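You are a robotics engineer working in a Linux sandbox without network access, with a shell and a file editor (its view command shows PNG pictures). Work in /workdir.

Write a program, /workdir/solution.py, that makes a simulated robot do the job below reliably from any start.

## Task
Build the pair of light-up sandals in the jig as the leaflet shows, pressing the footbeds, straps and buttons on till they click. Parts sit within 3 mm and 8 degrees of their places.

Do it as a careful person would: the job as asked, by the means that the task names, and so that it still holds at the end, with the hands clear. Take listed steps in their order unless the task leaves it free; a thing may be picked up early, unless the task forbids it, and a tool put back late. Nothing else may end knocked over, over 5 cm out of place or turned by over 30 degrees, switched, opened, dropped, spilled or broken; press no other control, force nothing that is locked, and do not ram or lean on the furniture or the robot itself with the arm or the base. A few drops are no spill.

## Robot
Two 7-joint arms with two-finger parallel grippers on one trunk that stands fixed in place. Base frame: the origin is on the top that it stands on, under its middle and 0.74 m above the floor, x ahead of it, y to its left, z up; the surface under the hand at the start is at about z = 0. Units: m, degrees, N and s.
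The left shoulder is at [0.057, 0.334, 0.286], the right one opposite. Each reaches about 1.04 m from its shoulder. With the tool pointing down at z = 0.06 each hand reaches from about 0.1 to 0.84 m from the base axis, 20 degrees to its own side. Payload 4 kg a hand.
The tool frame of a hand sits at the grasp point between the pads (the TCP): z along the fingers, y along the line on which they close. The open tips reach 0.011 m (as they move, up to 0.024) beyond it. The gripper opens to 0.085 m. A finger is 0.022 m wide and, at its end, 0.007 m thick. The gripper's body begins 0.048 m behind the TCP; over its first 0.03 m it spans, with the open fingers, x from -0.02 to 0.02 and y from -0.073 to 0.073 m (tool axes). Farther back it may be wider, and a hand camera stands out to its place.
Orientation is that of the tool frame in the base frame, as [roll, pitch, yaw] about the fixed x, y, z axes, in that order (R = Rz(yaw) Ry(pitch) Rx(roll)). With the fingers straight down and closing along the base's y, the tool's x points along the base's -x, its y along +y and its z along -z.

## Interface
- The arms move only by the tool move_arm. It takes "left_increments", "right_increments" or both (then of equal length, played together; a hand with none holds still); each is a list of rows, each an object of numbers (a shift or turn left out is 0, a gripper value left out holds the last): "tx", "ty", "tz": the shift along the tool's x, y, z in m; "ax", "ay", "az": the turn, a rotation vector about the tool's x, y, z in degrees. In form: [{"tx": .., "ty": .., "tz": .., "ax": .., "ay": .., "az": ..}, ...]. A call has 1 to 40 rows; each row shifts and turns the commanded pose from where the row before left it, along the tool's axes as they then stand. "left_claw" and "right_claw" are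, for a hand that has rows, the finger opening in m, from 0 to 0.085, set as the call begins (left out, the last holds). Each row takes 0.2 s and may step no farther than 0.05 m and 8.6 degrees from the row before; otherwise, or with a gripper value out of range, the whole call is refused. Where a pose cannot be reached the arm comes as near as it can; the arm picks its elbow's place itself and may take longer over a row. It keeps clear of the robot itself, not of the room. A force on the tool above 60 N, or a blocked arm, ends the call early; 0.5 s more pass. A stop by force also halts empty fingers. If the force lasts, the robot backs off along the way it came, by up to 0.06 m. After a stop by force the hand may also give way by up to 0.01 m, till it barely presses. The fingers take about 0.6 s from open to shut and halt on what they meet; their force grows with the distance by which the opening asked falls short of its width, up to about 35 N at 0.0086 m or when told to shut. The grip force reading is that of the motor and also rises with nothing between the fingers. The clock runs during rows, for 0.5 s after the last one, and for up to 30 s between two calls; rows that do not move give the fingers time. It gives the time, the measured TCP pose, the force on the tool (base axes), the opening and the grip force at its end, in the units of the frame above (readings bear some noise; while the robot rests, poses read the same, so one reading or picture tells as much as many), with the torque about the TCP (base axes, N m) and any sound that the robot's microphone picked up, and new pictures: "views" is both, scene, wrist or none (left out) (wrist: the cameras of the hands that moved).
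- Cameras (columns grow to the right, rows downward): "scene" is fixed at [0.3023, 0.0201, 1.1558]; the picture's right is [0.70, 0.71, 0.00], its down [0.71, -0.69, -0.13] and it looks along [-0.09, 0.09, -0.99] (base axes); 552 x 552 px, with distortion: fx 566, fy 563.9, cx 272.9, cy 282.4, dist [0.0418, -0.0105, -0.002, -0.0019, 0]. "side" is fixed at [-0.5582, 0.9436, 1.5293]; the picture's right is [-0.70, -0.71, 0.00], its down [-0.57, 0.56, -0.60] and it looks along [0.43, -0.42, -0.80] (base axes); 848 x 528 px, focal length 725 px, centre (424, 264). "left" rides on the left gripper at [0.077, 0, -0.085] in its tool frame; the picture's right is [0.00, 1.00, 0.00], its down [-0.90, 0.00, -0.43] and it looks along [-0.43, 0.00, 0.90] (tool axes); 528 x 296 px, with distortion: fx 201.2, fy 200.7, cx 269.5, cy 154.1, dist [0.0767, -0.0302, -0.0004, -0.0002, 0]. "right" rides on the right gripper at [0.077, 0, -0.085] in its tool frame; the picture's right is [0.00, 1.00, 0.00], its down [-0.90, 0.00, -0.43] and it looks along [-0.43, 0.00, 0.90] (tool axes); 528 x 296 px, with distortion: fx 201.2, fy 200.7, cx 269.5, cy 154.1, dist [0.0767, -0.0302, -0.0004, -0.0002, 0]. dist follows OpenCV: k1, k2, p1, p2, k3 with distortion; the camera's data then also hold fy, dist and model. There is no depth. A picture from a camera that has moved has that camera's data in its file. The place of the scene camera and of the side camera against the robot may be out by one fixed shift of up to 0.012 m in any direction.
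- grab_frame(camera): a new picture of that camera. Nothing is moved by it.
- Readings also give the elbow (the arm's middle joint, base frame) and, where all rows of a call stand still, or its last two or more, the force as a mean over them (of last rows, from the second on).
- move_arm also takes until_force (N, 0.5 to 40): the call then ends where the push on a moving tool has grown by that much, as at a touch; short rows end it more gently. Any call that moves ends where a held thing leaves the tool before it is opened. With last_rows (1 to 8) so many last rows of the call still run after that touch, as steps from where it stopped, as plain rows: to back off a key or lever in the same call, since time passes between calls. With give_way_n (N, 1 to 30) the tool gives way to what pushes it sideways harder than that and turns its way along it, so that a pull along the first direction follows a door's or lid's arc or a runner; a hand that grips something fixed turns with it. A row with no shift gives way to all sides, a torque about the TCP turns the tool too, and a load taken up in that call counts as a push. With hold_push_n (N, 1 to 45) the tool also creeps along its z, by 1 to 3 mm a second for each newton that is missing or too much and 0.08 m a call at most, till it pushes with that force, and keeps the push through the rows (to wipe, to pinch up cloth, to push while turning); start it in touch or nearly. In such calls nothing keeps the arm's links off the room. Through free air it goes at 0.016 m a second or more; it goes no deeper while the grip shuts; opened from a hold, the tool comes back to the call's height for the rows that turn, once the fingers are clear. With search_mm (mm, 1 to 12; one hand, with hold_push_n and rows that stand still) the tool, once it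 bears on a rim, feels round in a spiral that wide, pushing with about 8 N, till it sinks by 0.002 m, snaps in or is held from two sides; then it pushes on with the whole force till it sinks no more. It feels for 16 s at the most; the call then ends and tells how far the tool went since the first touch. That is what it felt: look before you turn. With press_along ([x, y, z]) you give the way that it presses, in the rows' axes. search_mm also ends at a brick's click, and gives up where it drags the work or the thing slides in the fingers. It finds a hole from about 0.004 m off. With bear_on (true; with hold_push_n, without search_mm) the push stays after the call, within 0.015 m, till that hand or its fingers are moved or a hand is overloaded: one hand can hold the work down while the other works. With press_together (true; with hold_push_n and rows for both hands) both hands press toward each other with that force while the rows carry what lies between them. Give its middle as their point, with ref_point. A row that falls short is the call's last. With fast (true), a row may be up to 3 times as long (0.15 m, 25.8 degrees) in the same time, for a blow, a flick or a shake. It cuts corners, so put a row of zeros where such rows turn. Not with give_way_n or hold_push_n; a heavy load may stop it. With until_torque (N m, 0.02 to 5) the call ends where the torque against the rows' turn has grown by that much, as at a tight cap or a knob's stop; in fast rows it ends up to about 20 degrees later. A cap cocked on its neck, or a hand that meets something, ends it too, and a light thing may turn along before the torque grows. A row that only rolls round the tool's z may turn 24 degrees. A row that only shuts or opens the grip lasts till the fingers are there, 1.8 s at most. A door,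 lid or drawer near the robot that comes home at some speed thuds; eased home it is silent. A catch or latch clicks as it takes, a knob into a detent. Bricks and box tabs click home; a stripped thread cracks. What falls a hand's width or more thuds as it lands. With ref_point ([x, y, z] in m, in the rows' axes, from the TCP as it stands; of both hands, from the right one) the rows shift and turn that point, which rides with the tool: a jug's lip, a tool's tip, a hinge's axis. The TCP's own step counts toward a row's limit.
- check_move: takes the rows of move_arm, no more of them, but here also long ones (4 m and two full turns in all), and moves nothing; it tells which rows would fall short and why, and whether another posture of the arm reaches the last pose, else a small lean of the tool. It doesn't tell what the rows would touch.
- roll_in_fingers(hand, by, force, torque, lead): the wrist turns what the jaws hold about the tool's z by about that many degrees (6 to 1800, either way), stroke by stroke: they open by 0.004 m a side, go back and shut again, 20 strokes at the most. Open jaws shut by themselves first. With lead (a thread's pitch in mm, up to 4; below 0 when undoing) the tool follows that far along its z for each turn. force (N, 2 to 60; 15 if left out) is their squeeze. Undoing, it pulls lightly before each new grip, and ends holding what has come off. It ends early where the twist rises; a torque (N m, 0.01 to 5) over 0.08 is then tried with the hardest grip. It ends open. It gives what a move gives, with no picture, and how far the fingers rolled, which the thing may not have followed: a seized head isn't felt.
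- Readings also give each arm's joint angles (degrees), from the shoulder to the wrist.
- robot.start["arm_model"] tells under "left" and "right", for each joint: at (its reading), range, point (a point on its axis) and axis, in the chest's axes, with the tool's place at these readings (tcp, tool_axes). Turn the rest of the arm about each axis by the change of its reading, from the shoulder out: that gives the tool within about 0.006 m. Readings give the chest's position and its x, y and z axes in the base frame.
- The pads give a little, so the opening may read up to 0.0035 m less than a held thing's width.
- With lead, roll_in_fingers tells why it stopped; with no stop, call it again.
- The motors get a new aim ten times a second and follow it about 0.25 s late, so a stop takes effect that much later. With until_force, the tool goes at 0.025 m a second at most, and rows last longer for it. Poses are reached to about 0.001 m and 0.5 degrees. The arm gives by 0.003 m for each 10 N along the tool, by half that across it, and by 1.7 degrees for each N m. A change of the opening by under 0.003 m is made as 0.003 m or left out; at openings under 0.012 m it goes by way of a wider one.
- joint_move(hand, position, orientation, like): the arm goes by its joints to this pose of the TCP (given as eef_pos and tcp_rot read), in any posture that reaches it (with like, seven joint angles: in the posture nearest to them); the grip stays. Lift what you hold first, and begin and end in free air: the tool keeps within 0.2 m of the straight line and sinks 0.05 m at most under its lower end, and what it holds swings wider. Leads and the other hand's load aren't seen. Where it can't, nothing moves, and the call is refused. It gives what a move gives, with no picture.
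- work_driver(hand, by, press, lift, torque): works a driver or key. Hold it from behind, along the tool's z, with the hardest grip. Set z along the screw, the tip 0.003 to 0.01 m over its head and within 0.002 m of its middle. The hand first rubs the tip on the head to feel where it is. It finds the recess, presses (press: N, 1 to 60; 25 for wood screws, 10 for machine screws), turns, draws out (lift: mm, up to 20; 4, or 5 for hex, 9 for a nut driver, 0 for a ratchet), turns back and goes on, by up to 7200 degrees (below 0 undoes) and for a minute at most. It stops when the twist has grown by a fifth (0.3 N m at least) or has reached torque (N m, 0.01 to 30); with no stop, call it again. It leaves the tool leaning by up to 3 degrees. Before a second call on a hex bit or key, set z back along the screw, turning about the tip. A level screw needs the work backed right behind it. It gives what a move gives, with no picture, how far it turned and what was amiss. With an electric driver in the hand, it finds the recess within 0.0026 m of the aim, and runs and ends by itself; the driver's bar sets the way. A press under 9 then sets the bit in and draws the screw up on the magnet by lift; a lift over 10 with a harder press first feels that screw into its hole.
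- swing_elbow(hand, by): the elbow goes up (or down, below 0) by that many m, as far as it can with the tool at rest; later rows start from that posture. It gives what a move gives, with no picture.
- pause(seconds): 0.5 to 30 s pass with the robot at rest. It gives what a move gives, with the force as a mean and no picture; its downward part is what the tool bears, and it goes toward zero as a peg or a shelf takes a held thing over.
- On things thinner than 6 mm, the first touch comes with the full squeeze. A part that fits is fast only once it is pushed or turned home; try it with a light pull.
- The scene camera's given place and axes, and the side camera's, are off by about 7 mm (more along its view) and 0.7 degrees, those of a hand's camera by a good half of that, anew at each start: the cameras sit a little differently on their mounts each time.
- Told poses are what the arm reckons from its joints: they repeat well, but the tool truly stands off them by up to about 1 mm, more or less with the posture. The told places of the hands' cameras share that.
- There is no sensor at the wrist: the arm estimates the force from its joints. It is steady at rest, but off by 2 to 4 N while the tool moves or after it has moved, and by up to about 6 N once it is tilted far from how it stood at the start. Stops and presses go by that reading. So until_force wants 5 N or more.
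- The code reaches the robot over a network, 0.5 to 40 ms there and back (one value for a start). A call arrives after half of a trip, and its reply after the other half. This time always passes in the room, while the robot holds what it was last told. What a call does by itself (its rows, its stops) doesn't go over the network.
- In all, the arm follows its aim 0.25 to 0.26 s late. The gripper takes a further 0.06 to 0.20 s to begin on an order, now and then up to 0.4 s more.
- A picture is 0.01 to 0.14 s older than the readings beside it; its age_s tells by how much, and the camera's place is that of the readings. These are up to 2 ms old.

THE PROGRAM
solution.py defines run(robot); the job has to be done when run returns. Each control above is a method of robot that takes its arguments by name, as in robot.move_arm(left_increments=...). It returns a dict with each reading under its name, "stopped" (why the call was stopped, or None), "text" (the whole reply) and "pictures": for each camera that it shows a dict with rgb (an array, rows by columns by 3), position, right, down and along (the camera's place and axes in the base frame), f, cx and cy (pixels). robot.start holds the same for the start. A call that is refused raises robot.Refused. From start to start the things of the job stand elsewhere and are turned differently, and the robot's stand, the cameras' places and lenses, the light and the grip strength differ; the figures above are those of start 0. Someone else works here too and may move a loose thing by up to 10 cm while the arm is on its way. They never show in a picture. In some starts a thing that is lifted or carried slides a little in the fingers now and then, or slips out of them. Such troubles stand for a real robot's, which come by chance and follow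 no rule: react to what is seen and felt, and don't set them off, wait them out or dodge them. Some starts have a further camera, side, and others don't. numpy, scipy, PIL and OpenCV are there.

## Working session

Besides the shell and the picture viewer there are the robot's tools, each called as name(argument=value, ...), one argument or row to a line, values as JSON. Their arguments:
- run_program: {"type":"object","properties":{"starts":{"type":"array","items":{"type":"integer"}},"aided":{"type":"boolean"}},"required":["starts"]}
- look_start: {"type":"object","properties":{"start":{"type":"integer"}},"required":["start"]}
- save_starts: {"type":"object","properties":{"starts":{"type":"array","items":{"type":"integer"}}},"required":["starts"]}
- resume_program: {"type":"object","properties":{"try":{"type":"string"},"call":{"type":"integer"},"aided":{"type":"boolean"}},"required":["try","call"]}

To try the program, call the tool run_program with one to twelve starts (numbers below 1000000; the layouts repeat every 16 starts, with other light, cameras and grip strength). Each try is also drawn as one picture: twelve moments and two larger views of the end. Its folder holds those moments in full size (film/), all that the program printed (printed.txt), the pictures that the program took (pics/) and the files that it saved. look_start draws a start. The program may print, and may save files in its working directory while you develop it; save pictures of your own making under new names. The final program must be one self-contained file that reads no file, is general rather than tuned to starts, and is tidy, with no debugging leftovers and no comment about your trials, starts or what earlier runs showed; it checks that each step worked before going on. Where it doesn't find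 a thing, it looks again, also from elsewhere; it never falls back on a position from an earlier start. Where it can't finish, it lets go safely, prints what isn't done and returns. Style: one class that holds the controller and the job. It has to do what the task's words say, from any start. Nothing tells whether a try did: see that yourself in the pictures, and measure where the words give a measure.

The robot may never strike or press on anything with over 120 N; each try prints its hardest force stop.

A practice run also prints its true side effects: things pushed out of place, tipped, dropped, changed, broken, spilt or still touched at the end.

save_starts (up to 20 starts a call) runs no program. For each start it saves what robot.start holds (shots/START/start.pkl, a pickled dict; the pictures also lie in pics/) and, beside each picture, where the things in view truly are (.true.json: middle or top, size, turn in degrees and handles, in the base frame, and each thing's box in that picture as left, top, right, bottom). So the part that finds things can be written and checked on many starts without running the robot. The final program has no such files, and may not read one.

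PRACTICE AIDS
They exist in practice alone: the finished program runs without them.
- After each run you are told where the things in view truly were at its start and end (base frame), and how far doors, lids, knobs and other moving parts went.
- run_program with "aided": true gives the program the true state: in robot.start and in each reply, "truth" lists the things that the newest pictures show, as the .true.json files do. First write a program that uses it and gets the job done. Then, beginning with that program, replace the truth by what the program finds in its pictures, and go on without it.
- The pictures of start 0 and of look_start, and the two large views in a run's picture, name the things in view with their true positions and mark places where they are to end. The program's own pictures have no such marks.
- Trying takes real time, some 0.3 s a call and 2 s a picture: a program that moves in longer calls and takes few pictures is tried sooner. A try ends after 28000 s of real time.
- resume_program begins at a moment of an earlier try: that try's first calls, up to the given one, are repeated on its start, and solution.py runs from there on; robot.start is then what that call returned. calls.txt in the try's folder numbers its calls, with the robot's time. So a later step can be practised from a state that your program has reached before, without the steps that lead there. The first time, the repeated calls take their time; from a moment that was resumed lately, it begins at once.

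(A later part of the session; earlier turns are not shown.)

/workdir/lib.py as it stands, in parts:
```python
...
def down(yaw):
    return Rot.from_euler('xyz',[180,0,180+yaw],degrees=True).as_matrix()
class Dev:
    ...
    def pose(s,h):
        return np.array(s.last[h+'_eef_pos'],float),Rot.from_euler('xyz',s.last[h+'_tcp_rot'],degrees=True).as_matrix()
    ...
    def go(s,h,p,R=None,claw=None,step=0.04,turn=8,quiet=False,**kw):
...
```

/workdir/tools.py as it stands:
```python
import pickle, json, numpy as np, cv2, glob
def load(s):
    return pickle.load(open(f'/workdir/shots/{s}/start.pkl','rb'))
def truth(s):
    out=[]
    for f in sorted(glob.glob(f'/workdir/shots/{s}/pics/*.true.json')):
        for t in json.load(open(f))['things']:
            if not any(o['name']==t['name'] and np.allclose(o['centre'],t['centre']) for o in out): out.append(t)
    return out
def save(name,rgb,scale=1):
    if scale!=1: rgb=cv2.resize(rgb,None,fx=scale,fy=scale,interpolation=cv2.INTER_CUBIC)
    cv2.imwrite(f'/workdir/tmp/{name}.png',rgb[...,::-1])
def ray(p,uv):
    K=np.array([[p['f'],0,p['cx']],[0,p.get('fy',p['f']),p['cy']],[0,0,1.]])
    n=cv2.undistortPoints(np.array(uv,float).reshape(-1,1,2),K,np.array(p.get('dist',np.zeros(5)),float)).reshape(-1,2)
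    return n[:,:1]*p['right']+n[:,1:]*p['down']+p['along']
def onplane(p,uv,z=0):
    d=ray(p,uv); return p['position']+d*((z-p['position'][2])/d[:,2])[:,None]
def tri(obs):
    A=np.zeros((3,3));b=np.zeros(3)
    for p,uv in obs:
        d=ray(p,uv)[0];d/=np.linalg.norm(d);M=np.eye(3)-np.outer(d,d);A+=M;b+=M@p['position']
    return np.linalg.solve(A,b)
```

View /workdir/runs/003_start0/film.png

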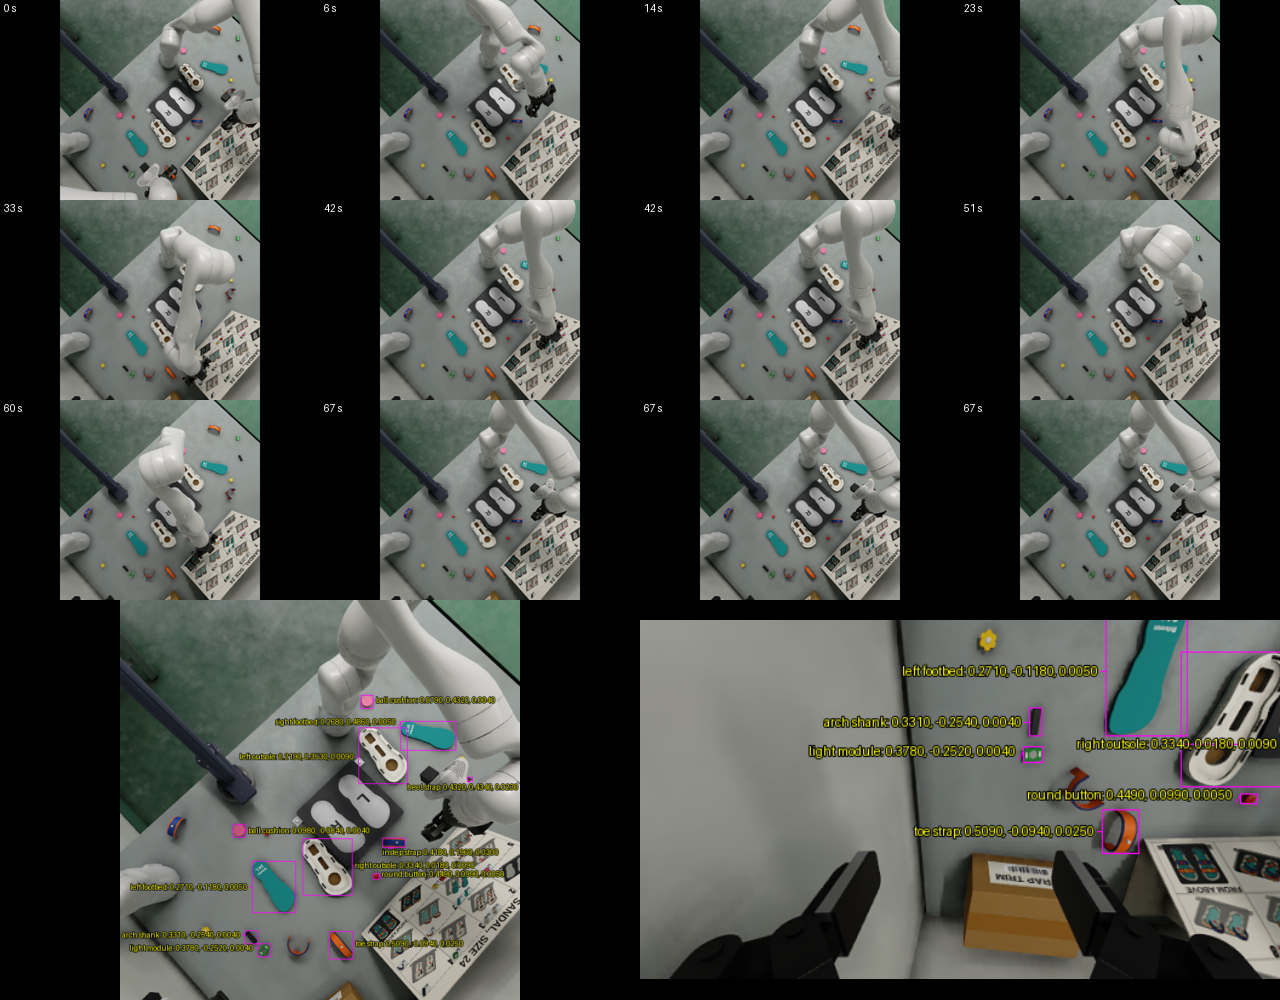

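View /workdir/tmp/leafA.png

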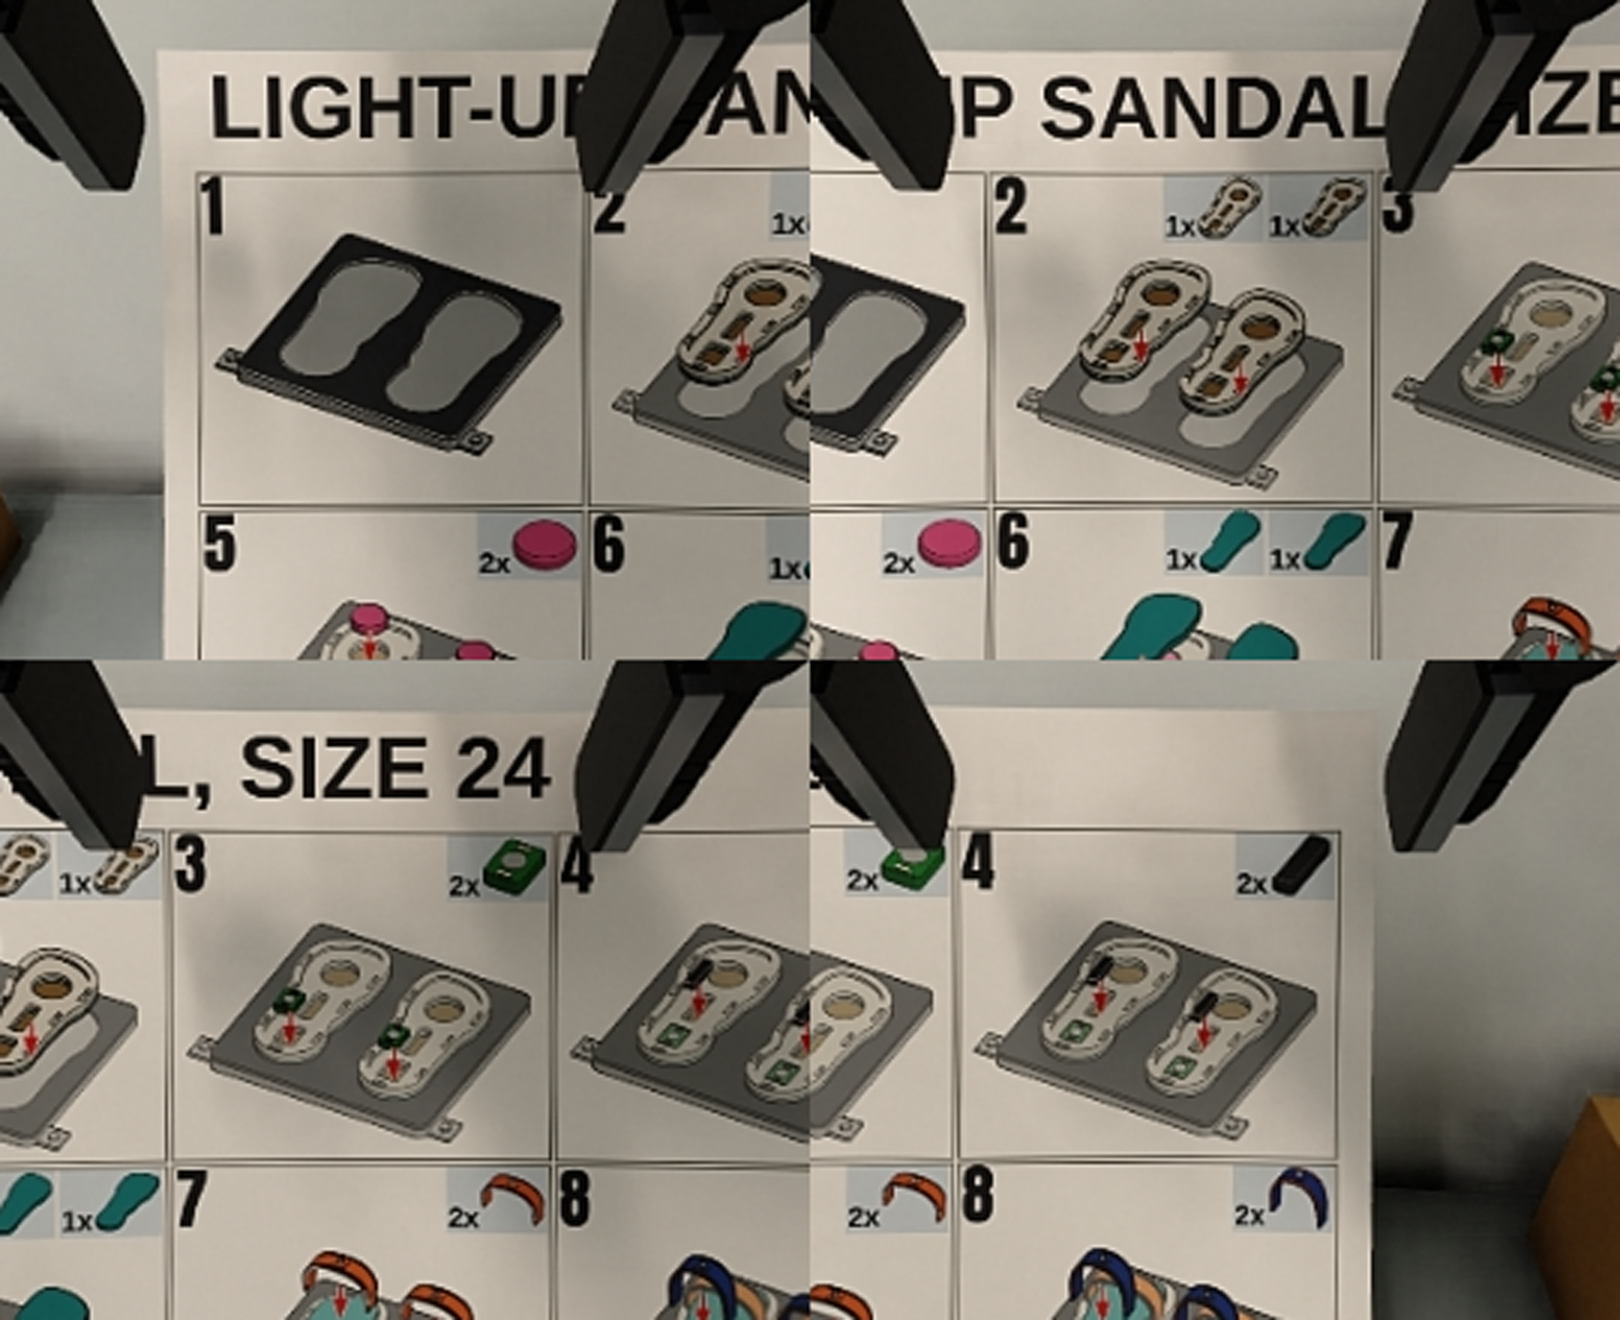

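View /workdir/tmp/leafB.png

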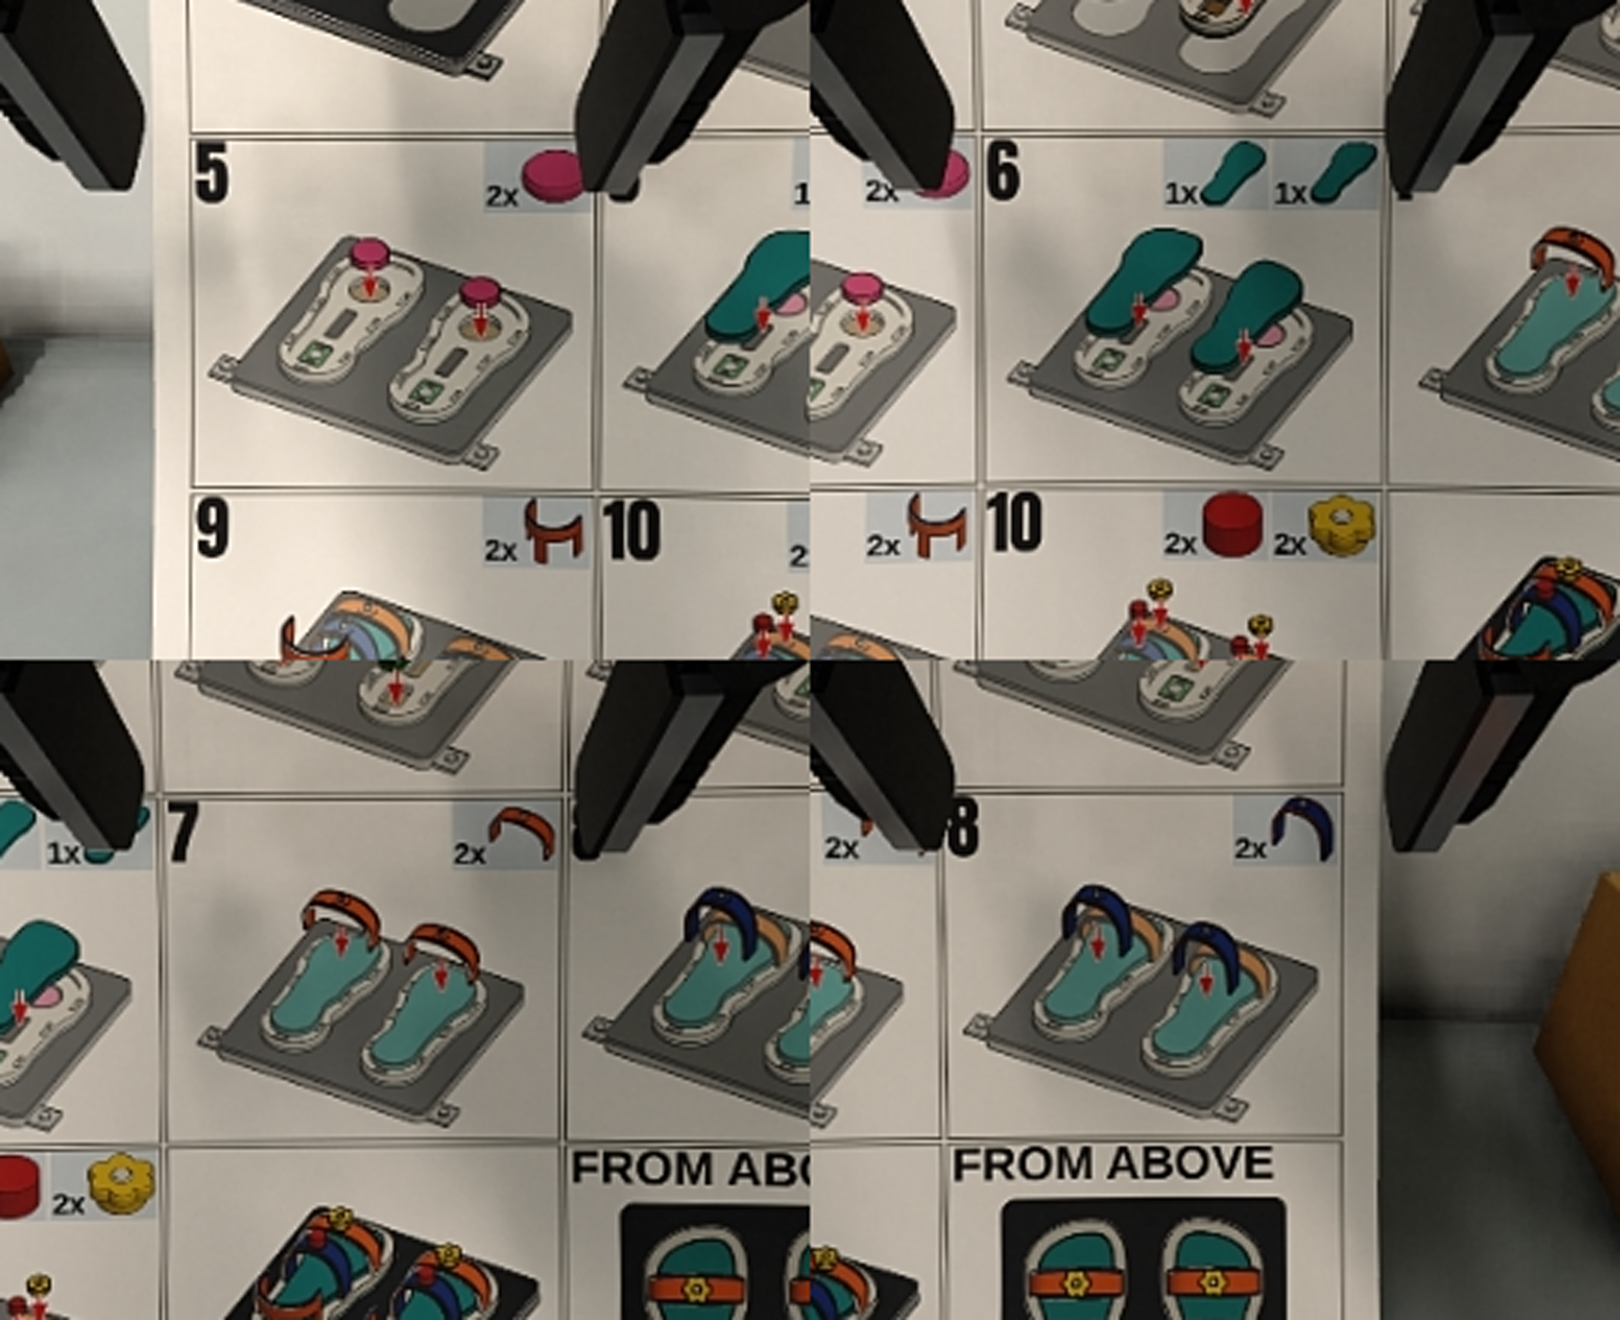

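View /workdir/tmp/leafC.png

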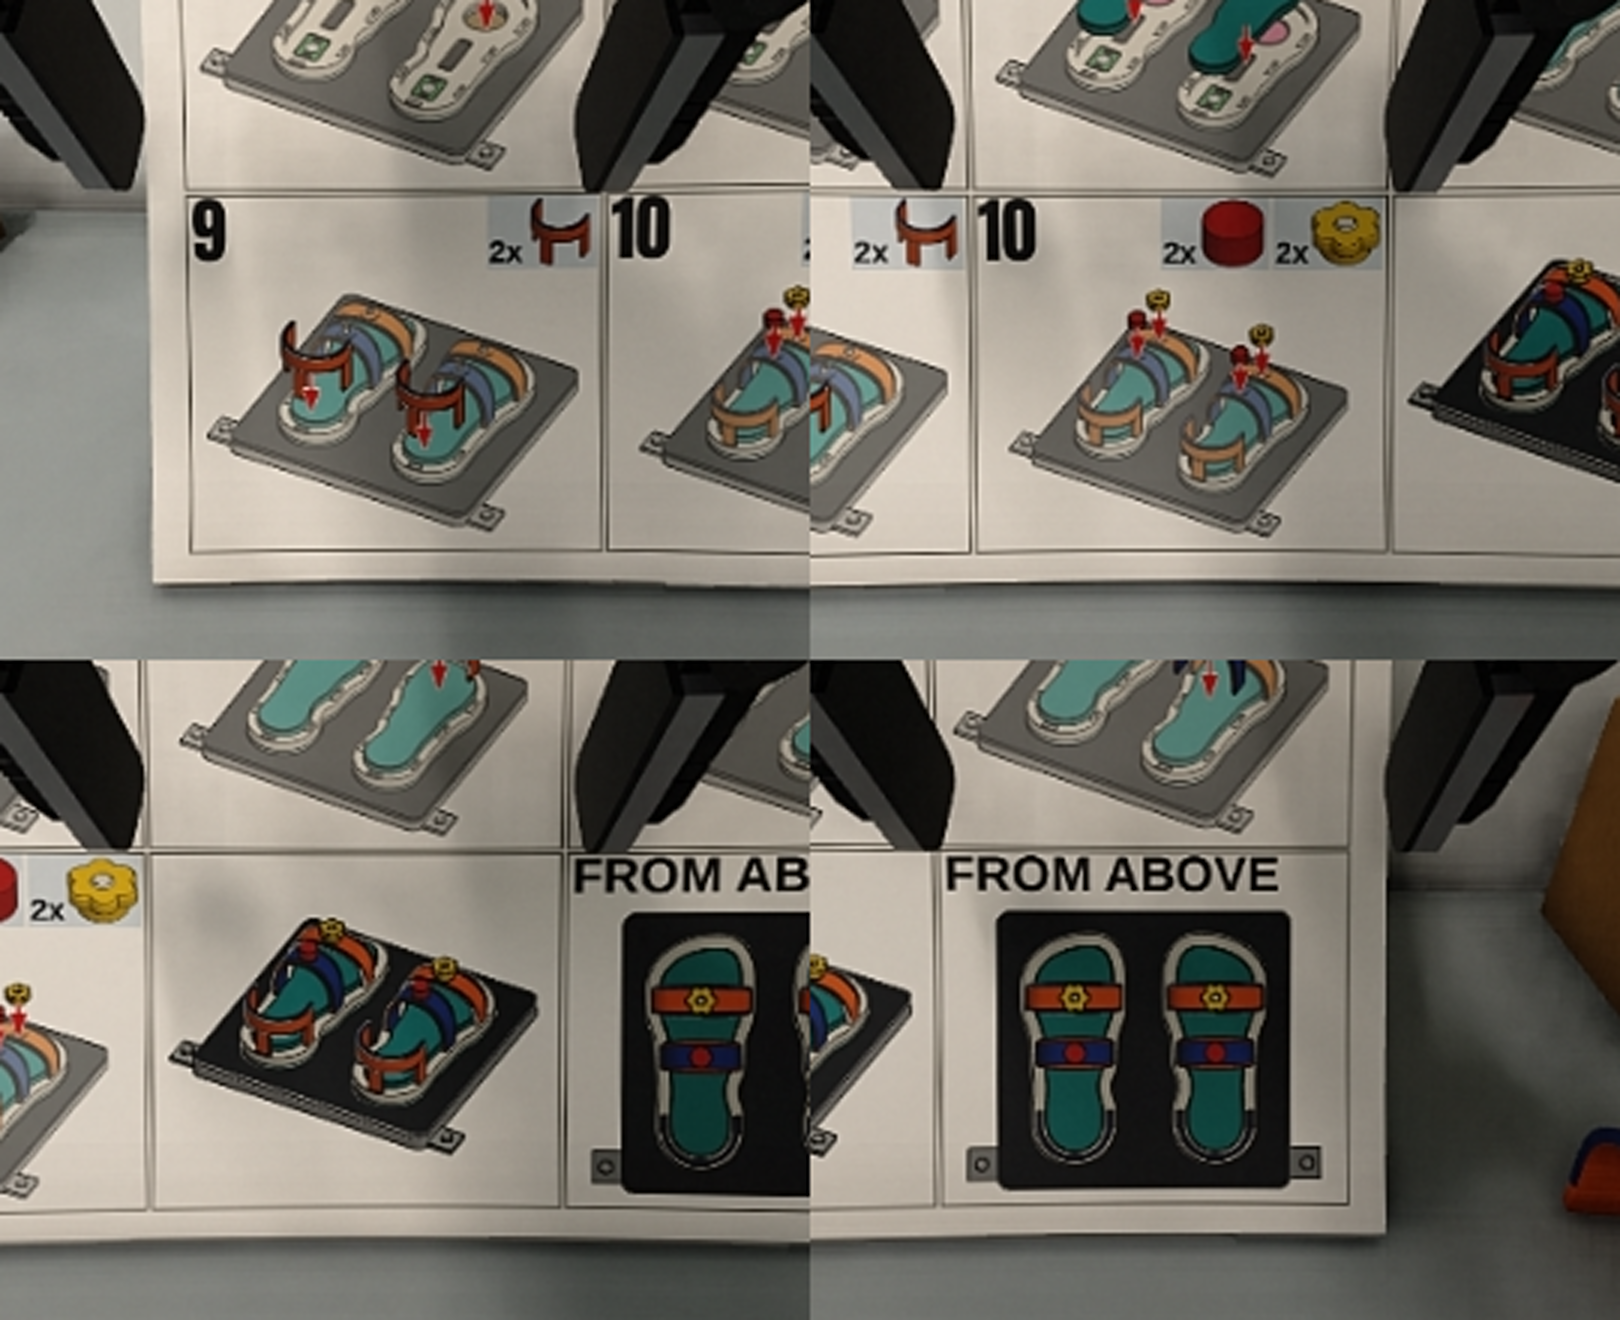

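```bash
cd /workdir; cat >> tools.py <<'E'
def project(p,X):
    d=np.asarray(X,float)-p['position']; z=d@p['along']; x=d@p['right']/z; y=d@p['down']/z
    k=p.get('dist',np.zeros(5)); r=x*x+y*y; g=1+k[0]*r+k[1]*r*r+k[4]*r**3
    u=x*g+2*k[2]*x*y+k[3]*(r+2*x*x); v=y*g+k[2]*(r+2*y*y)+2*k[3]*x*y
    bad=(z<=0)|(r>2.6)
    return np.where(bad[...,None],-1e4,np.stack([p['cx']+p['f']*u,p['cy']+p.get('fy',p['f'])*v],-1))
def rectify(p,x0,x1,y0,y1,res,z=0):
    xs=np.arange(x1,x0,-res);ys=np.arange(y1,y0,-res)
    X=np.stack(list(np.meshgrid(xs,ys,indexing='ij'))+[np.full((len(xs),len(ys)),z)],-1)
    uv=project(p,X).astype(np.float32)
    return cv2.remap(p['rgb'],uv[...,0],uv[...,1],cv2.INTER_LINEAR)
E
python3 -c "
from tools import *
ims=[]
for s in range(16):
    P=load(s)['pictures']
    im=rectify(P['side'],-0.25,1.0,-1.0,1.0,0.005)
    for v in np.arange(-1,1.01,0.2):
        c=int(round((1-v)/0.005)); im[:,c:c+1]=im[:,c:c+1]*0.6+(np.array([255,0,0]) if abs(v)<1e-6 else np.array([0,0,255]))*0.4; im[c:c+1]=im[c:c+1]*0.6+(np.array([255,0,0]) if abs(v)<1e-6 else np.array([0,0,255]))*0.4
    cv2.putText(im,str(s),(3,20),0,0.7,(255,255,0),2)
    ims.append(im)
save('rooms',np.vstack([np.hstack(ims[i:i+4]) for i in range(0,16,4)]))
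"
```

```text
(no output)
```

View /workdir/tmp/rooms.png

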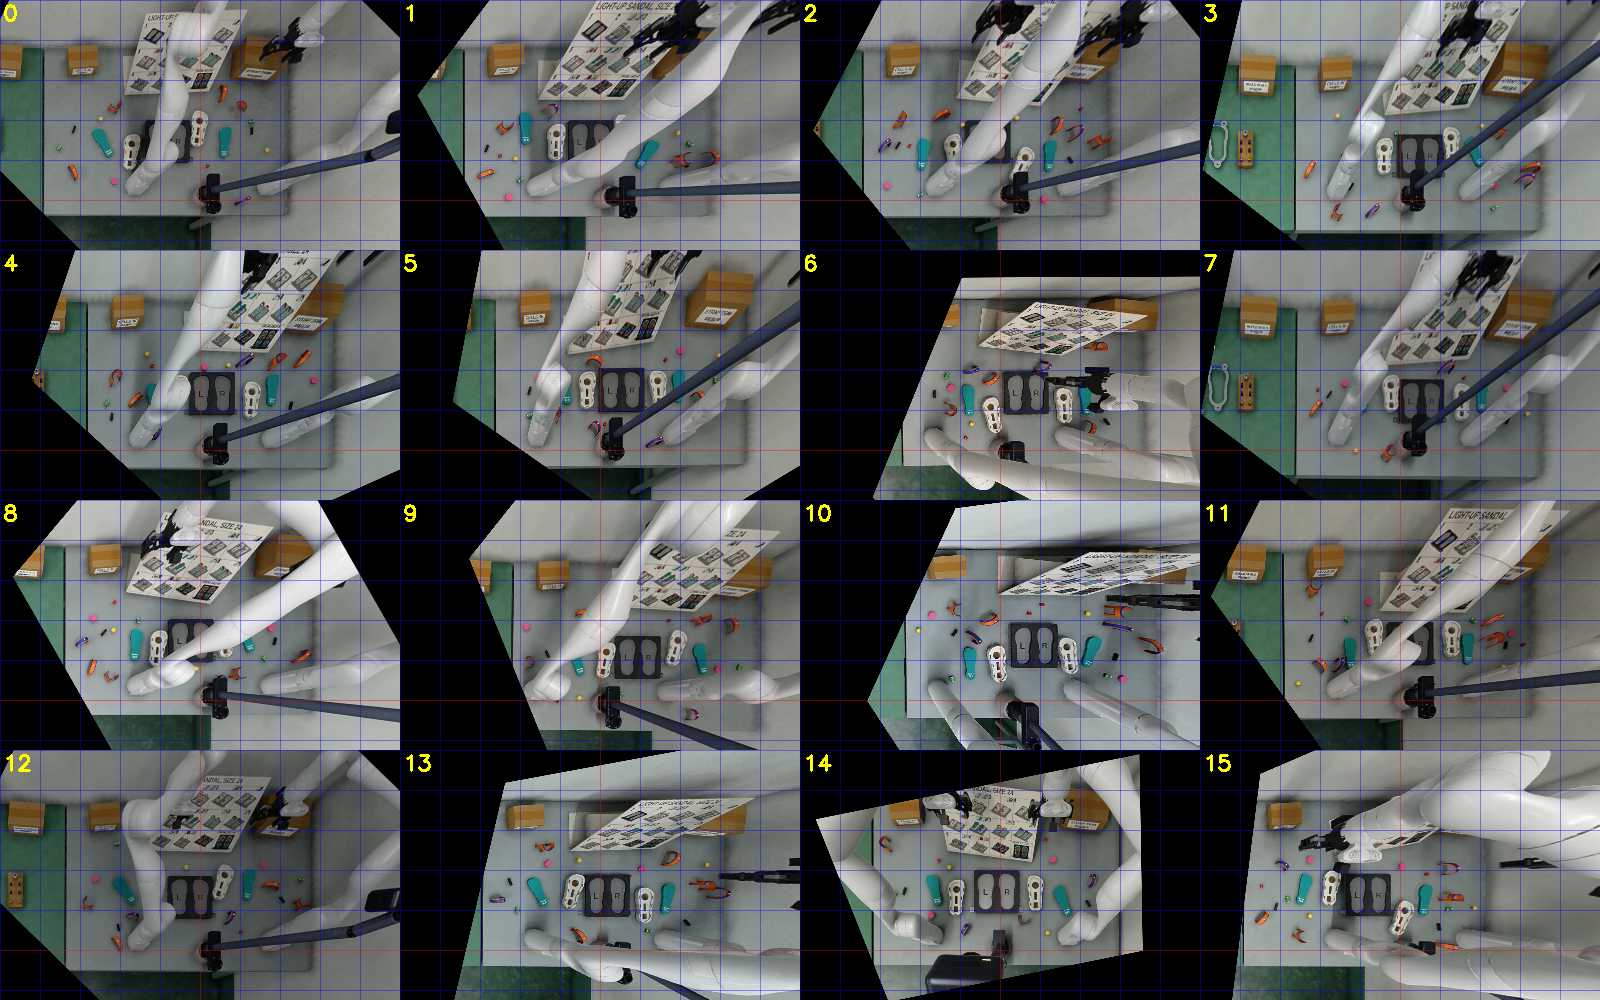

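```bash
cd /workdir; cat > kin.py <<'E'
import numpy as np
from scipy.spatial.transform import Rotation as Rot
def axis_rot(a,t):
    K=np.array([[0,-a[2],a[1]],[a[2],0,-a[0]],[-a[1],a[0],0]])
    t=np.asarray(t)[...,None,None]
    return np.eye(3)+np.sin(t)*K+(1-np.cos(t))*(K@K)
class Kin:
    def __init__(s,start,h):
        m=start['arm_model'][h]; c=np.array(start['chest position'])
        s.at=np.radians(m['at']); s.rng=np.radians(m['range']); s.pt=np.array(m['point'])+c
        s.ax=np.array(m['axis']); s.ax/=np.linalg.norm(s.ax,axis=1)[:,None]
        s.tcp=np.array(m['tcp'])+c; s.R=Rot.from_euler('xyz',start[h+'_tcp_rot'],degrees=True).as_matrix()
        P,p,R,A=s.fk(np.zeros((1,7)),True); s.P0=P[0]; s.R0=R[0]; s.A0=A[0]; s.p0=p[0]
        s.sign=np.sign([A[0,i,2-i%2] for i in range(7)])
        s.S=np.array([*s.pt[0,:2],s.pt[1,2]]); s.L=np.diff([P[0,1,2],P[0,3,2],P[0,5,2],p[0,2]])
    def fk(s,q,axes=False):
        n=len(q);R=np.tile(np.eye(3),(n,1,1));t=np.zeros((n,3));P=[];A=[]
        for i in range(7):
            P.append(R@s.pt[i]+t);A.append(R@s.ax[i])
            R=R@axis_rot(s.ax[i],q[:,i]-s.at[i]); t=P[-1]-R@s.pt[i]
        out=np.stack(P,1),R@s.tcp+t,R@s.R
        return out+(np.stack(A,1),) if axes else out
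    def ik0(s,p,R,psi,flip=1):
        L1,L2,L3=s.L; W=p-L3*R[:,:,2]-s.S; d=np.linalg.norm(W,axis=1); u=W/d[:,None]
        ok=d<L1+L2-.004; d=np.clip(d,.12,L1+L2-.002)
        a=(L1**2-L2**2+d*d)/(2*d); r=np.sqrt(L1**2-a*a)
        v=np.array([0,0,1.])-u[:,2:]*u; v/=np.linalg.norm(v,axis=1)[:,None]; w=np.cross(u,v)
        E=a[:,None]*u+r[:,None]*(np.cos(psi)[:,None]*v+np.sin(psi)[:,None]*w)
        e1=E/L1; e2=(u*d[:,None]-E)/L2; y=np.cross(e1,e2); y/=np.linalg.norm(y,axis=1)[:,None]
        def zyz(M,f): return np.arctan2(f*M[:,1,2],f*M[:,0,2]),f*np.arccos(np.clip(M[:,2,2],-1,1)),np.arctan2(f*M[:,2,1],-f*M[:,2,0])
        q4=np.arccos(np.clip((e1*e2).sum(1),-1,1))
        F=np.stack([np.cross(y,e2),y,e2],2)
        q=np.stack([*zyz(np.stack([np.cross(y,e1),y,e1],2),flip),q4,*zyz(F.transpose(0,2,1)@R@s.R0.T,1)],1)*s.sign
        return q,ok
    def ik(s,p,R,psi,flip=1):
        aim=p.copy()
        for _ in range(3):
            q,ok=s.ik0(aim,R,psi,flip); _,t,_=s.fk(q); aim=aim+p-t
        return q,ok&(np.linalg.norm(t-p,axis=1)<.004)
E
python3 -c "
from tools import *;from kin import *
np.set_printoptions(precision=4,suppress=True)
d=load(0)
for h in ('left','right'):
    k=Kin(d,h);print(k.P0,k.A0,k.R0,k.p0,k.sign,k.L,k.S)
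    psi=np.radians(np.arange(-40,41,10.));n=len(psi)
    q,ok=k.ik(np.tile(d[h+'_eef_pos'],(n,1)),np.tile(k.R,(n,1,1)),psi);print(np.degrees(q).round(1),ok,d[h+'_joint angles'])
"
cat > solution.py <<'E'
import sys; sys.path.insert(0,'/workdir')
from lib import *
from kin import *
def run(robot):
    d=Dev(robot); k=Kin(robot.start,'left')
    def jm(p,R,psi,flip=1):
        q,ok=k.ik(np.array([p],float),R[None],np.radians([psi]),flip)
        t0=d.last['time']
        try: d.last=robot.joint_move(hand='left',position=list(map(float,p)),orientation=Rot.from_matrix(R).as_euler('xyz',degrees=True).tolist(),like=np.degrees(q[0]).tolist())
        except robot.Refused as e: print('refused',e);return
        a,A=d.pose('left')
        print('JM',psi,np.degrees(q[0]).round(1),d.last['left_joint angles'],((a-p)*1e3).round(1),np.degrees(Rot.from_matrix(R.T@A).as_rotvec()).round(2),round(d.last['time']-t0,1),d.last['stopped'],'fk',((k.fk(np.radians([d.last['left_joint angles']]))[1][0]-a)*1e3).round(1))
    for psi in (0,30,-30):
        jm([0.35,0.5,0.2],down(90),psi)
        d.go('left',[0.35,0.5,0.1],down(90)); d.go('left',[0.35,0.5,0.099],down(90)); d.go('left',[0.35,0.5,0.2],down(90),step=0.005)
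    print(d.last['text'])
    jm([0.35,0.5,0.2],down(-90),0)
    jm([0.35,0.5,0.2],down(180),0)
    for i in range(4):
        d.last=robot.move_arm(left_increments=[{}]);print(d.last['left_eef_pos'],d.last['left_tcp_rot'],d.last['left_contact_force'],d.last['left_joint angles'])
    for i in range(6):
        d.last=robot.move_arm(left_increments=[{'tx':0.0005}]);print(d.last['left_eef_pos'],d.last['left_tcp_rot'],d.last['left_contact_force'])
    d.last=robot.pause(seconds=1);print(d.last['left_eef_pos'],d.last['left_tcp_rot'],d.last['left_contact_force'])
    r=robot.check_move(left_increments=[{'tx':-0.29,'ty':0.05,'tz':0.15}]);print(r)
    r=robot.check_move(left_increments=[{'tz':0.05}]);print(r)
E
```

```text
[[0.0599 0.33   0.1577]
 [0.0599 0.3354 0.286 ]
 [0.0599 0.3418 0.4964]
 [0.0599 0.3354 0.7068]
 [0.0599 0.329  0.9152]
 [0.0599 0.3289 1.0211]
 [0.0599 0.3287 1.1885]] [[ 0.      0.     -1.    ]
 [ 0.0001  1.      0.    ]
 [-0.0001  0.      1.    ]
 [ 0.0001  1.     -0.    ]
 [-0.0001  0.      1.    ]
 [ 0.0001  1.     -0.0001]
 [-0.0001  0.0001  1.    ]] [[-1.      0.0005  0.0003]
 [-0.0005 -1.     -0.0001]
 [ 0.0003 -0.0001  1.    ]] [0.06   0.3286 1.3306] [-1.  1.  1.  1.  1.  1.  1.] [0.4208 0.3143 0.3095] [0.0599 0.33   0.286 ]
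[[ -37.1   32.2  -74.4   87.6   31.1   83.9  141.7]
 [ -33.2   26.6  -62.9   87.7   23.8   80.4  148.8]
 [ -25.6   21.4  -47.9   87.9   16.1   77.9  156.3]
 [ -12.3   17.3  -27.4   88.3    8.1   76.3  164.1]
 [   7.9   15.1    0.    89.1   -0.    75.8  172.1]
 [  30.2   15.8   29.6   89.9   -8.    76.4 -179.5]
 [  46.1   19.3   53.    90.4  -15.7   78.1 -171.3]
 [  54.6   24.3   69.    90.6  -22.9   81.  -163.5]
 [  58.6   30.    80.6   90.8  -29.7   84.7 -156.3]] [ True  True  True  True  True  True  True  True  True] [-33.7, 27.0, -64.0, 87.7, 24.4, 80.7, 148.2]
[[ 0.0599 -0.33    0.1577]
 [ 0.0599 -0.3353  0.286 ]
 [ 0.0599 -0.3418  0.4964]
 [ 0.0599 -0.3353  0.7068]
 [ 0.0599 -0.329   0.9152]
 [ 0.0599 -0.3287  1.0212]
 [ 0.0598 -0.3286  1.1887]] [[ 0.      0.      1.    ]
 [ 0.      1.      0.    ]
 [ 0.      0.     -1.    ]
 [ 0.0001  1.     -0.    ]
 [ 0.0001 -0.0001 -1.    ]
 [ 0.0001  1.     -0.    ]
 [ 0.     -0.     -1.    ]] [[-1.     -0.0007 -0.0002]
 [ 0.0007 -1.     -0.0005]
 [-0.0002 -0.0005  1.    ]] [ 0.0598 -0.3286  1.3307] [ 1.  1. -1.  1. -1.  1. -1.] [0.4208 0.3143 0.3095] [ 0.0599 -0.33    0.286 ]
[[  73.8   32.2   73.8   85.7  -30.8   85.1 -179.7]
 [  68.9   27.    61.4   85.6  -23.8   81.5  173.4]
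 [  60.1   22.7   45.2   85.3  -16.2   78.7  166. ]
 [  46.6   20.    24.2   84.8   -8.2   77.   158.2]
 [  29.7   19.4   -0.    84.1    0.    76.4  150.4]
 [  14.    21.2  -23.    83.5    8.4   77.   142.6]
 [   2.3   24.7  -41.9   83.1   16.6   78.5  135.2]
 [  -5.3   29.3  -56.9   82.8   24.6   81.   128.1]
 [  -9.7   34.5  -68.9   82.7   32.1   84.5  121.4]] [ True  True  True  True  True  True  True  True  True] [7.8, 22.7, -32.5, 83.2, 12.3, 77.7, 139.1]
```

run_program(
  starts=[0],
)

```text
start 0: the program ran to its end; ended at 56 s after 27 calls; force stops 0; side effects: none; picture: runs/004_start0/film.png
truly, at the start (base frame, m): left outsole middle [0.219, 0.353, 0.009], turned -96.0 degrees; light module middle [0.244, 0.709, 0.004], turned -136.0 degrees; arch shank middle [0.336, 0.633, 0.004], turned -110.0 degrees; ball cushion middle [0.079, 0.432, 0.004], turned -171.0 degrees; right outsole middle [0.334, 0.018, 0.009], turned -98.0 degrees; light module middle [0.378, -0.252, 0.004], turned -174.0 degrees; arch shank middle [0.331, -0.254, 0.004], turned -91.0 degrees; ball cushion middle [0.098, -0.084, 0.004], turned 46.0 degrees; left footbed middle [0.271, -0.118, 0.005], turned -94.0 degrees; toe strap middle [0.116, 0.641, 0.025], turned -154.0 degrees; flower button middle [0.387, 0.501, 0.005], turned -124.0 degrees; instep strap middle [0.418, 0.196, 0.03], turned -137.0 degrees; round button middle [0.449, 0.099, 0.005], turned -141.0 degrees; heel strap middle [0.432, 0.434, 0.023], turned -68.0 degrees; right footbed middle [0.268, 0.486, 0.005], turned -61.0 degrees; toe strap middle [0.509, -0.094, 0.025], turned 177.0 degrees
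truly, at the end (base frame, m): left outsole middle [0.219, 0.353, 0.009], turned -96.0 degrees; light module middle [0.244, 0.709, 0.004], turned -136.0 degrees; arch shank middle [0.336, 0.633, 0.004], turned -110.0 degrees; ball cushion middle [0.079, 0.432, 0.004], turned -171.0 degrees; right outsole middle [0.334, 0.018, 0.009], turned -98.0 degrees; light module middle [0.378, -0.252, 0.004], turned -174.0 degrees; arch shank middle [0.331, -0.254, 0.004], turned -91.0 degrees; ball cushion middle [0.098, -0.084, 0.004], turned 46.0 degrees; left footbed middle [0.271, -0.118, 0.005], turned -94.0 degrees; toe strap middle [0.116, 0.641, 0.025], turned -154.0 degrees; flower button middle [0.387, 0.501, 0.005], turned -124.0 degrees; instep strap middle [0.418, 0.196, 0.03], turned -137.0 degrees; round button middle [0.449, 0.099, 0.005], turned -141.0 degrees; heel strap middle [0.432, 0.434, 0.023], turned -68.0 degrees; right footbed middle [0.268, 0.486, 0.005], turned -61.0 degrees; toe strap middle [0.509, -0.094, 0.025], turned 177.0 degrees
 -1.0, -0.2]
left_wrist_torque: [0.12, -0.04, -0.07]
left_gripper_width: 0.0852
left_finger_force: 0.0
left_joint angles: [-81.5, 25.7, -68.9, 114.1, 28.3, 59.0, 89.4]
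left_elbow: [0.077, 0.507, 0.6679]
right_eef_pos: [0.4464, -0.1083, 0.2996]
right_tcp_rot: [-180.0, 0.0, -179.9]
right_contact_force: [-0.1, 0.2, -0.3]
right_wrist_torque: [-0.07, -0.01, -0.01]
right_gripper_width: 0.0852
right_finger_force: 0.1
right_joint angles: [7.8, 22.7, -32.5, 83.2, 12.3, 77.7, 139.1]
right_elbow: [0.219, -0.3149, 0.6749]
left joints allow a turn about the tool's z of: [130.0, -300.0]
chest position: [-0.0001, -0.0, 0.286]
chest axes: [[1.0, 0.0, 0.0], [0.0, 1.0, 0.0], [0.0, 0.0, 1.0]]
JM 0 [-30.6  11.6  -0.  115.3   0.   53.1 -59.4] [-29.7, 11.6, 1.0, 115.2, -0.2, 53.3, -59.2] [-0.1  0.3  0. ] [ 0.1 -0.  -0.1] 8.2 None fk [ 0.  -0.6  0.3]
JM 0 [-30.6  11.6   0.  115.3  -0.   53.1  30.6] [-31.4, 11.6, -0.8, 115.4, 0.0, 53.0, 30.4] [ 0.  -0.2 -0.5] [-0.1  0.2 -0.1] 5.2 None fk [-0.6 -0.3  0. ]
[0.35, 0.4998, 0.1995] [179.9, -0.1, 0.2] [-1.3, -0.9, -1.4] [-31.4, 11.6, -0.8, 115.4, 0.0, 53.0, 30.4]
[0.35, 0.4998, 0.1995] [179.9, -0.2, 0.2] [-1.2, -0.8, -1.5] [-31.4, 11.6, -0.8, 115.4, 0.0, 53.0, 30.4]
[0.35, 0.4998, 0.1995] [179.9, -0.2, 0.2] [-1.3, -0.8, -1.5] [-31.4, 11.6, -0.8, 115.4, 0.0, 53.0, 30.4]
[0.35, 0.4998, 0.1995] [179.9, -0.1, 0.2] [-1.3, -0.8, -1.5] [-31.4, 11.6, -0.8, 115.4, 0.0, 53.0, 30.4]
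[0.35, 0.4998, 0.1995] [179.9, -0.1, 0.2] [-1.3, -0.9, -1.5]
[0.3507, 0.5005, 0.1997] [179.9, -0.1, 0.2] [-1.2, -0.3, -1.8]
[0.3515, 0.4997, 0.1997] [179.9, -0.1, 0.2] [-1.0, -0.3, -1.6]
[0.3514, 0.4997, 0.1997] [179.9, -0.1, 0.2] [-1.1, -0.3, -1.6]
[0.3522, 0.5005, 0.1997] [179.9, -0.1, 0.2] [-1.4, -0.4, -1.4]
[0.3531, 0.4998, 0.1995] [179.9, -0.1, 0.2] [-1.6, -0.3, -1.5]
[0.353, 0.4998, 0.1995] [179.9, -0.2, 0.2] [-1.7, -0.3, -1.5]
{'stopped': None, 'text': 'left hand would fall short: row 1 (row 1: joint 4 at its end (1 is at the shoulder); short by 0.151 m and 0.0 degrees; no clear posture reaches the last pose from here; it does with the tool turned by [-21.0, -21.0, 0.0] degrees about the base axes)', 'left hand would fall short': 'row 1 (row 1: joint 4 at its end (1 is at the shoulder); short by 0.151 m and 0.0 degrees; no clear posture reaches the last pose from here; it does with the tool turned by [-21.0, -21.0, 0.0] degrees about the base axes)', 'pictures': {}}
{'stopped': None, 'text': 'every row is in reach', 'every row is in reach': '', 'pictures': {}}
```

```bash
cd /workdir; head -c 3800 $(ls -d runs/* | tail -1)/printed.txt
```

```text
JM 0 [-30.6  11.6  -0.  115.3  -0.   53.1 120.6] [-31.4, 11.5, -0.9, 115.3, 0.3, 53.0, 120.2] [-0.5  0.3  0.2] [-0.  -0.1 -0.1] 3.6 None fk [0.5 0.3 0.4]
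left go [0.35 0.5  0.1 ] err mm [-0.1 -1.   0.2] deg [ 0.  -0.1  0.1] F [-2.0, 0.9, 0.6] w 0.0852 None [-31.2, 23.0, -1.1, 124.0, 1.0, 33.0, 119.4]
left go [0.35  0.5   0.099] err mm [ 1.1  0.2 -0.7] deg [ 0.  -0.1 -0. ] F [-2.2, 0.8, 0.1] w 0.0852 None [-31.3, 23.4, -1.1, 123.9, 1.0, 32.7, 119.5]
left go [0.35 0.5  0.2 ] err mm [-1.7  1.4 -0.6] deg [ 0.1 -0.2  0. ] F [-1.8, -1.3, 0.9] w 0.0852 None [-32.4, 11.5, -1.8, 115.5, 0.6, 52.8, 120.3]
JM 30 [ 27.   24.6  77.9 116.9 -27.9  60.7 154.2] [24.4, 21.8, 72.4, 116.6, -24.3, 59.2, 149.8] [-0.5 -0.2  0.2] [-0.2  0.2 -0.1] 3.9 None fk [0.4 0.  0.2]
left go [0.35 0.5  0.1 ] err mm [1.  0.8 0.1] deg [-0.  -0.2 -0.1] F [-2.1, 0.2, 1.1] w 0.0852 None [7.3, 29.9, 51.7, 125.0, -36.2, 41.2, 159.0]
left go [0.35  0.5   0.099] err mm [-0.2 -0.3 -0.6] deg [ 0.1 -0.2 -0.1] F [-1.9, 0.1, 0.4] w 0.0852 None [6.0, 29.2, 49.5, 125.5, -35.2, 39.9, 157.9]
left go [0.35 0.5  0.2 ] err mm [-0.6 -0.2 -0.5] deg [ 0.2 -0.2  0.4] F [-2.8, -0.9, -1.4] w 0.0852 None [18.9, 17.2, 62.1, 117.1, -18.4, 55.8, 143.0]
JM -30 [-81.9  26.8 -70.  113.8  29.3  59.9  88.3] [-81.4, 26.3, -68.6, 113.5, 28.1, 59.7, 90.1] [0.1 0.7 0. ] [-0.1  0.3  0.3] 6.5 None fk [-0.2 -0.1  0. ]
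left go [0.35 0.5  0.1 ] err mm [-0.3 -0.2 -0.2] deg [ 0.   0.1 -0.2] F [-2.5, -0.5, -0.8] w 0.0852 None [-69.5, 35.1, -54.6, 122.7, 42.5, 43.8, 76.7]
left go [0.35  0.5   0.099] err mm [ 0.4  0.4 -0.2] deg [-0.2 -0.3 -0.2] F [-2.4, -0.2, -0.4] w 0.0852 None [-68.7, 35.1, -54.1, 122.6, 42.9, 43.8, 76.1]
left go [0.35 0.5  0.2 ] err mm [ 0.2 -0.7  0.1] deg [ 0.3 -0.2  0.1] F [-1.9, -1.0, -0.2] w 0.0852 None [-81.5, 25.7, -68.9, 114.1, 28.3, 59.0, 89.4]
time: 33.7
left_eef_pos: [0.3502, 0.4993, 0.2001]
left_tcp_rot: [-179.7, 0.2, -90.1]
left_contact_force: [-1.9, -1.0, -0.2]
left_wrist_torque: [0.12, -0.04, -0.07]
left_gripper_width: 0.0852
left_finger_force: 0.0
left_joint angles: [-81.5, 25.7, -68.9, 114.1, 28.3, 59.0, 89.4]
left_elbow: [0.077, 0.507, 0.6679]
right_eef_pos: [0.4464, -0.1083, 0.2996]
right_tcp_rot: [-180.0, 0.0, -179.9]
right_contact_force: [-0.1, 0.2, -0.3]
right_wrist_torque: [-0.07, -0.01, -0.01]
right_gripper_width: 0.0852
right_finger_force: 0.1
right_joint angles: [7.8, 22.7, -32.5, 83.2, 12.3, 77.7, 139.1]
right_elbow: [0.219, -0.3149, 0.6749]
left joints allow a turn about the tool's z of: [130.0, -300.0]
chest position: [-0.0001, -0.0, 0.286]
chest axes: [[1.0, 0.0, 0.0], [0.0, 1.0, 0.0], [0.0, 0.0, 1.0]]
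JM 0 [-30.6  11.6  -0.  115.3   0.   53.1 -59.4] [-29.7, 11.6, 1.0, 115.2, -0.2, 53.3, -59.2] [-0.1  0.3  0. ] [ 0.1 -0.  -0.1] 8.2 None fk [ 0.  -0.6  0.3]
JM 0 [-30.6  11.6   0.  115.3  -0.   53.1  30.6] [-31.4, 11.6, -0.8, 115.4, 0.0, 53.0, 30.4] [ 0.  -0.2 -0.5] [-0.1  0.2 -0.1] 5.2 None fk [-0.6 -0.3  0. ]
[0.35, 0.4998, 0.1995] [179.9, -0.1, 0.2] [-1.3, -0.9, -1.4] [-31.4, 11.6, -0.8, 115.4, 0.0, 53.0, 30.4]
[0.35, 0.4998, 0.1995] [179.9, -0.2, 0.2] [-1.2, -0.8, -1.5] [-31.4, 11.6, -0.8, 115.4, 0.0, 53.0, 30.4]
[0.35, 0.4998, 0.1995] [179.9, -0.2, 0.2] [-1.3, -0.8, -1.5] [-31.4, 11.6, -0.8, 115.4, 0.0, 53.0, 30.4]
[0.35, 0.4998, 0.1995] [179.9, -0.1, 0.2] [-1.3, -0.8, -1.5] [-31.4, 11.6, -0.8, 115.4, 0.0, 53.0, 30.4]
[0.35, 0.4998, 0.1995] [179.9, -0.1, 0.2] [-1.3, -0.9, -1.5]
[0.3507, 0.5005, 0.1997] [179.9, -0.1, 0.2] [-1.2, -0.3, -1.8]
[0.3515, 0.4997, 0.1997] [179.9, -0.1, 0.2] [-1.0, -0.3, -1.6]
[0.3514, 0.4997, 0.1997] [179.9, -0.1, 0.2] [-1.1, -0.3, -1.6]
[0.3522, 0.5005, 0.1997] [179.9, -0.1, 0.2] [-1.4, -0.4, -1.4]
[0.3531, 0.4998, 0.1995] [179.9, -0.1, 0.2] [-1.6, -0.3, -1.5]
[0.353, 0.4998, 0.1995] [179.9, -0.2, 0.2] [-1.7, -0.3, -1.5]
{'stopped': None,
```

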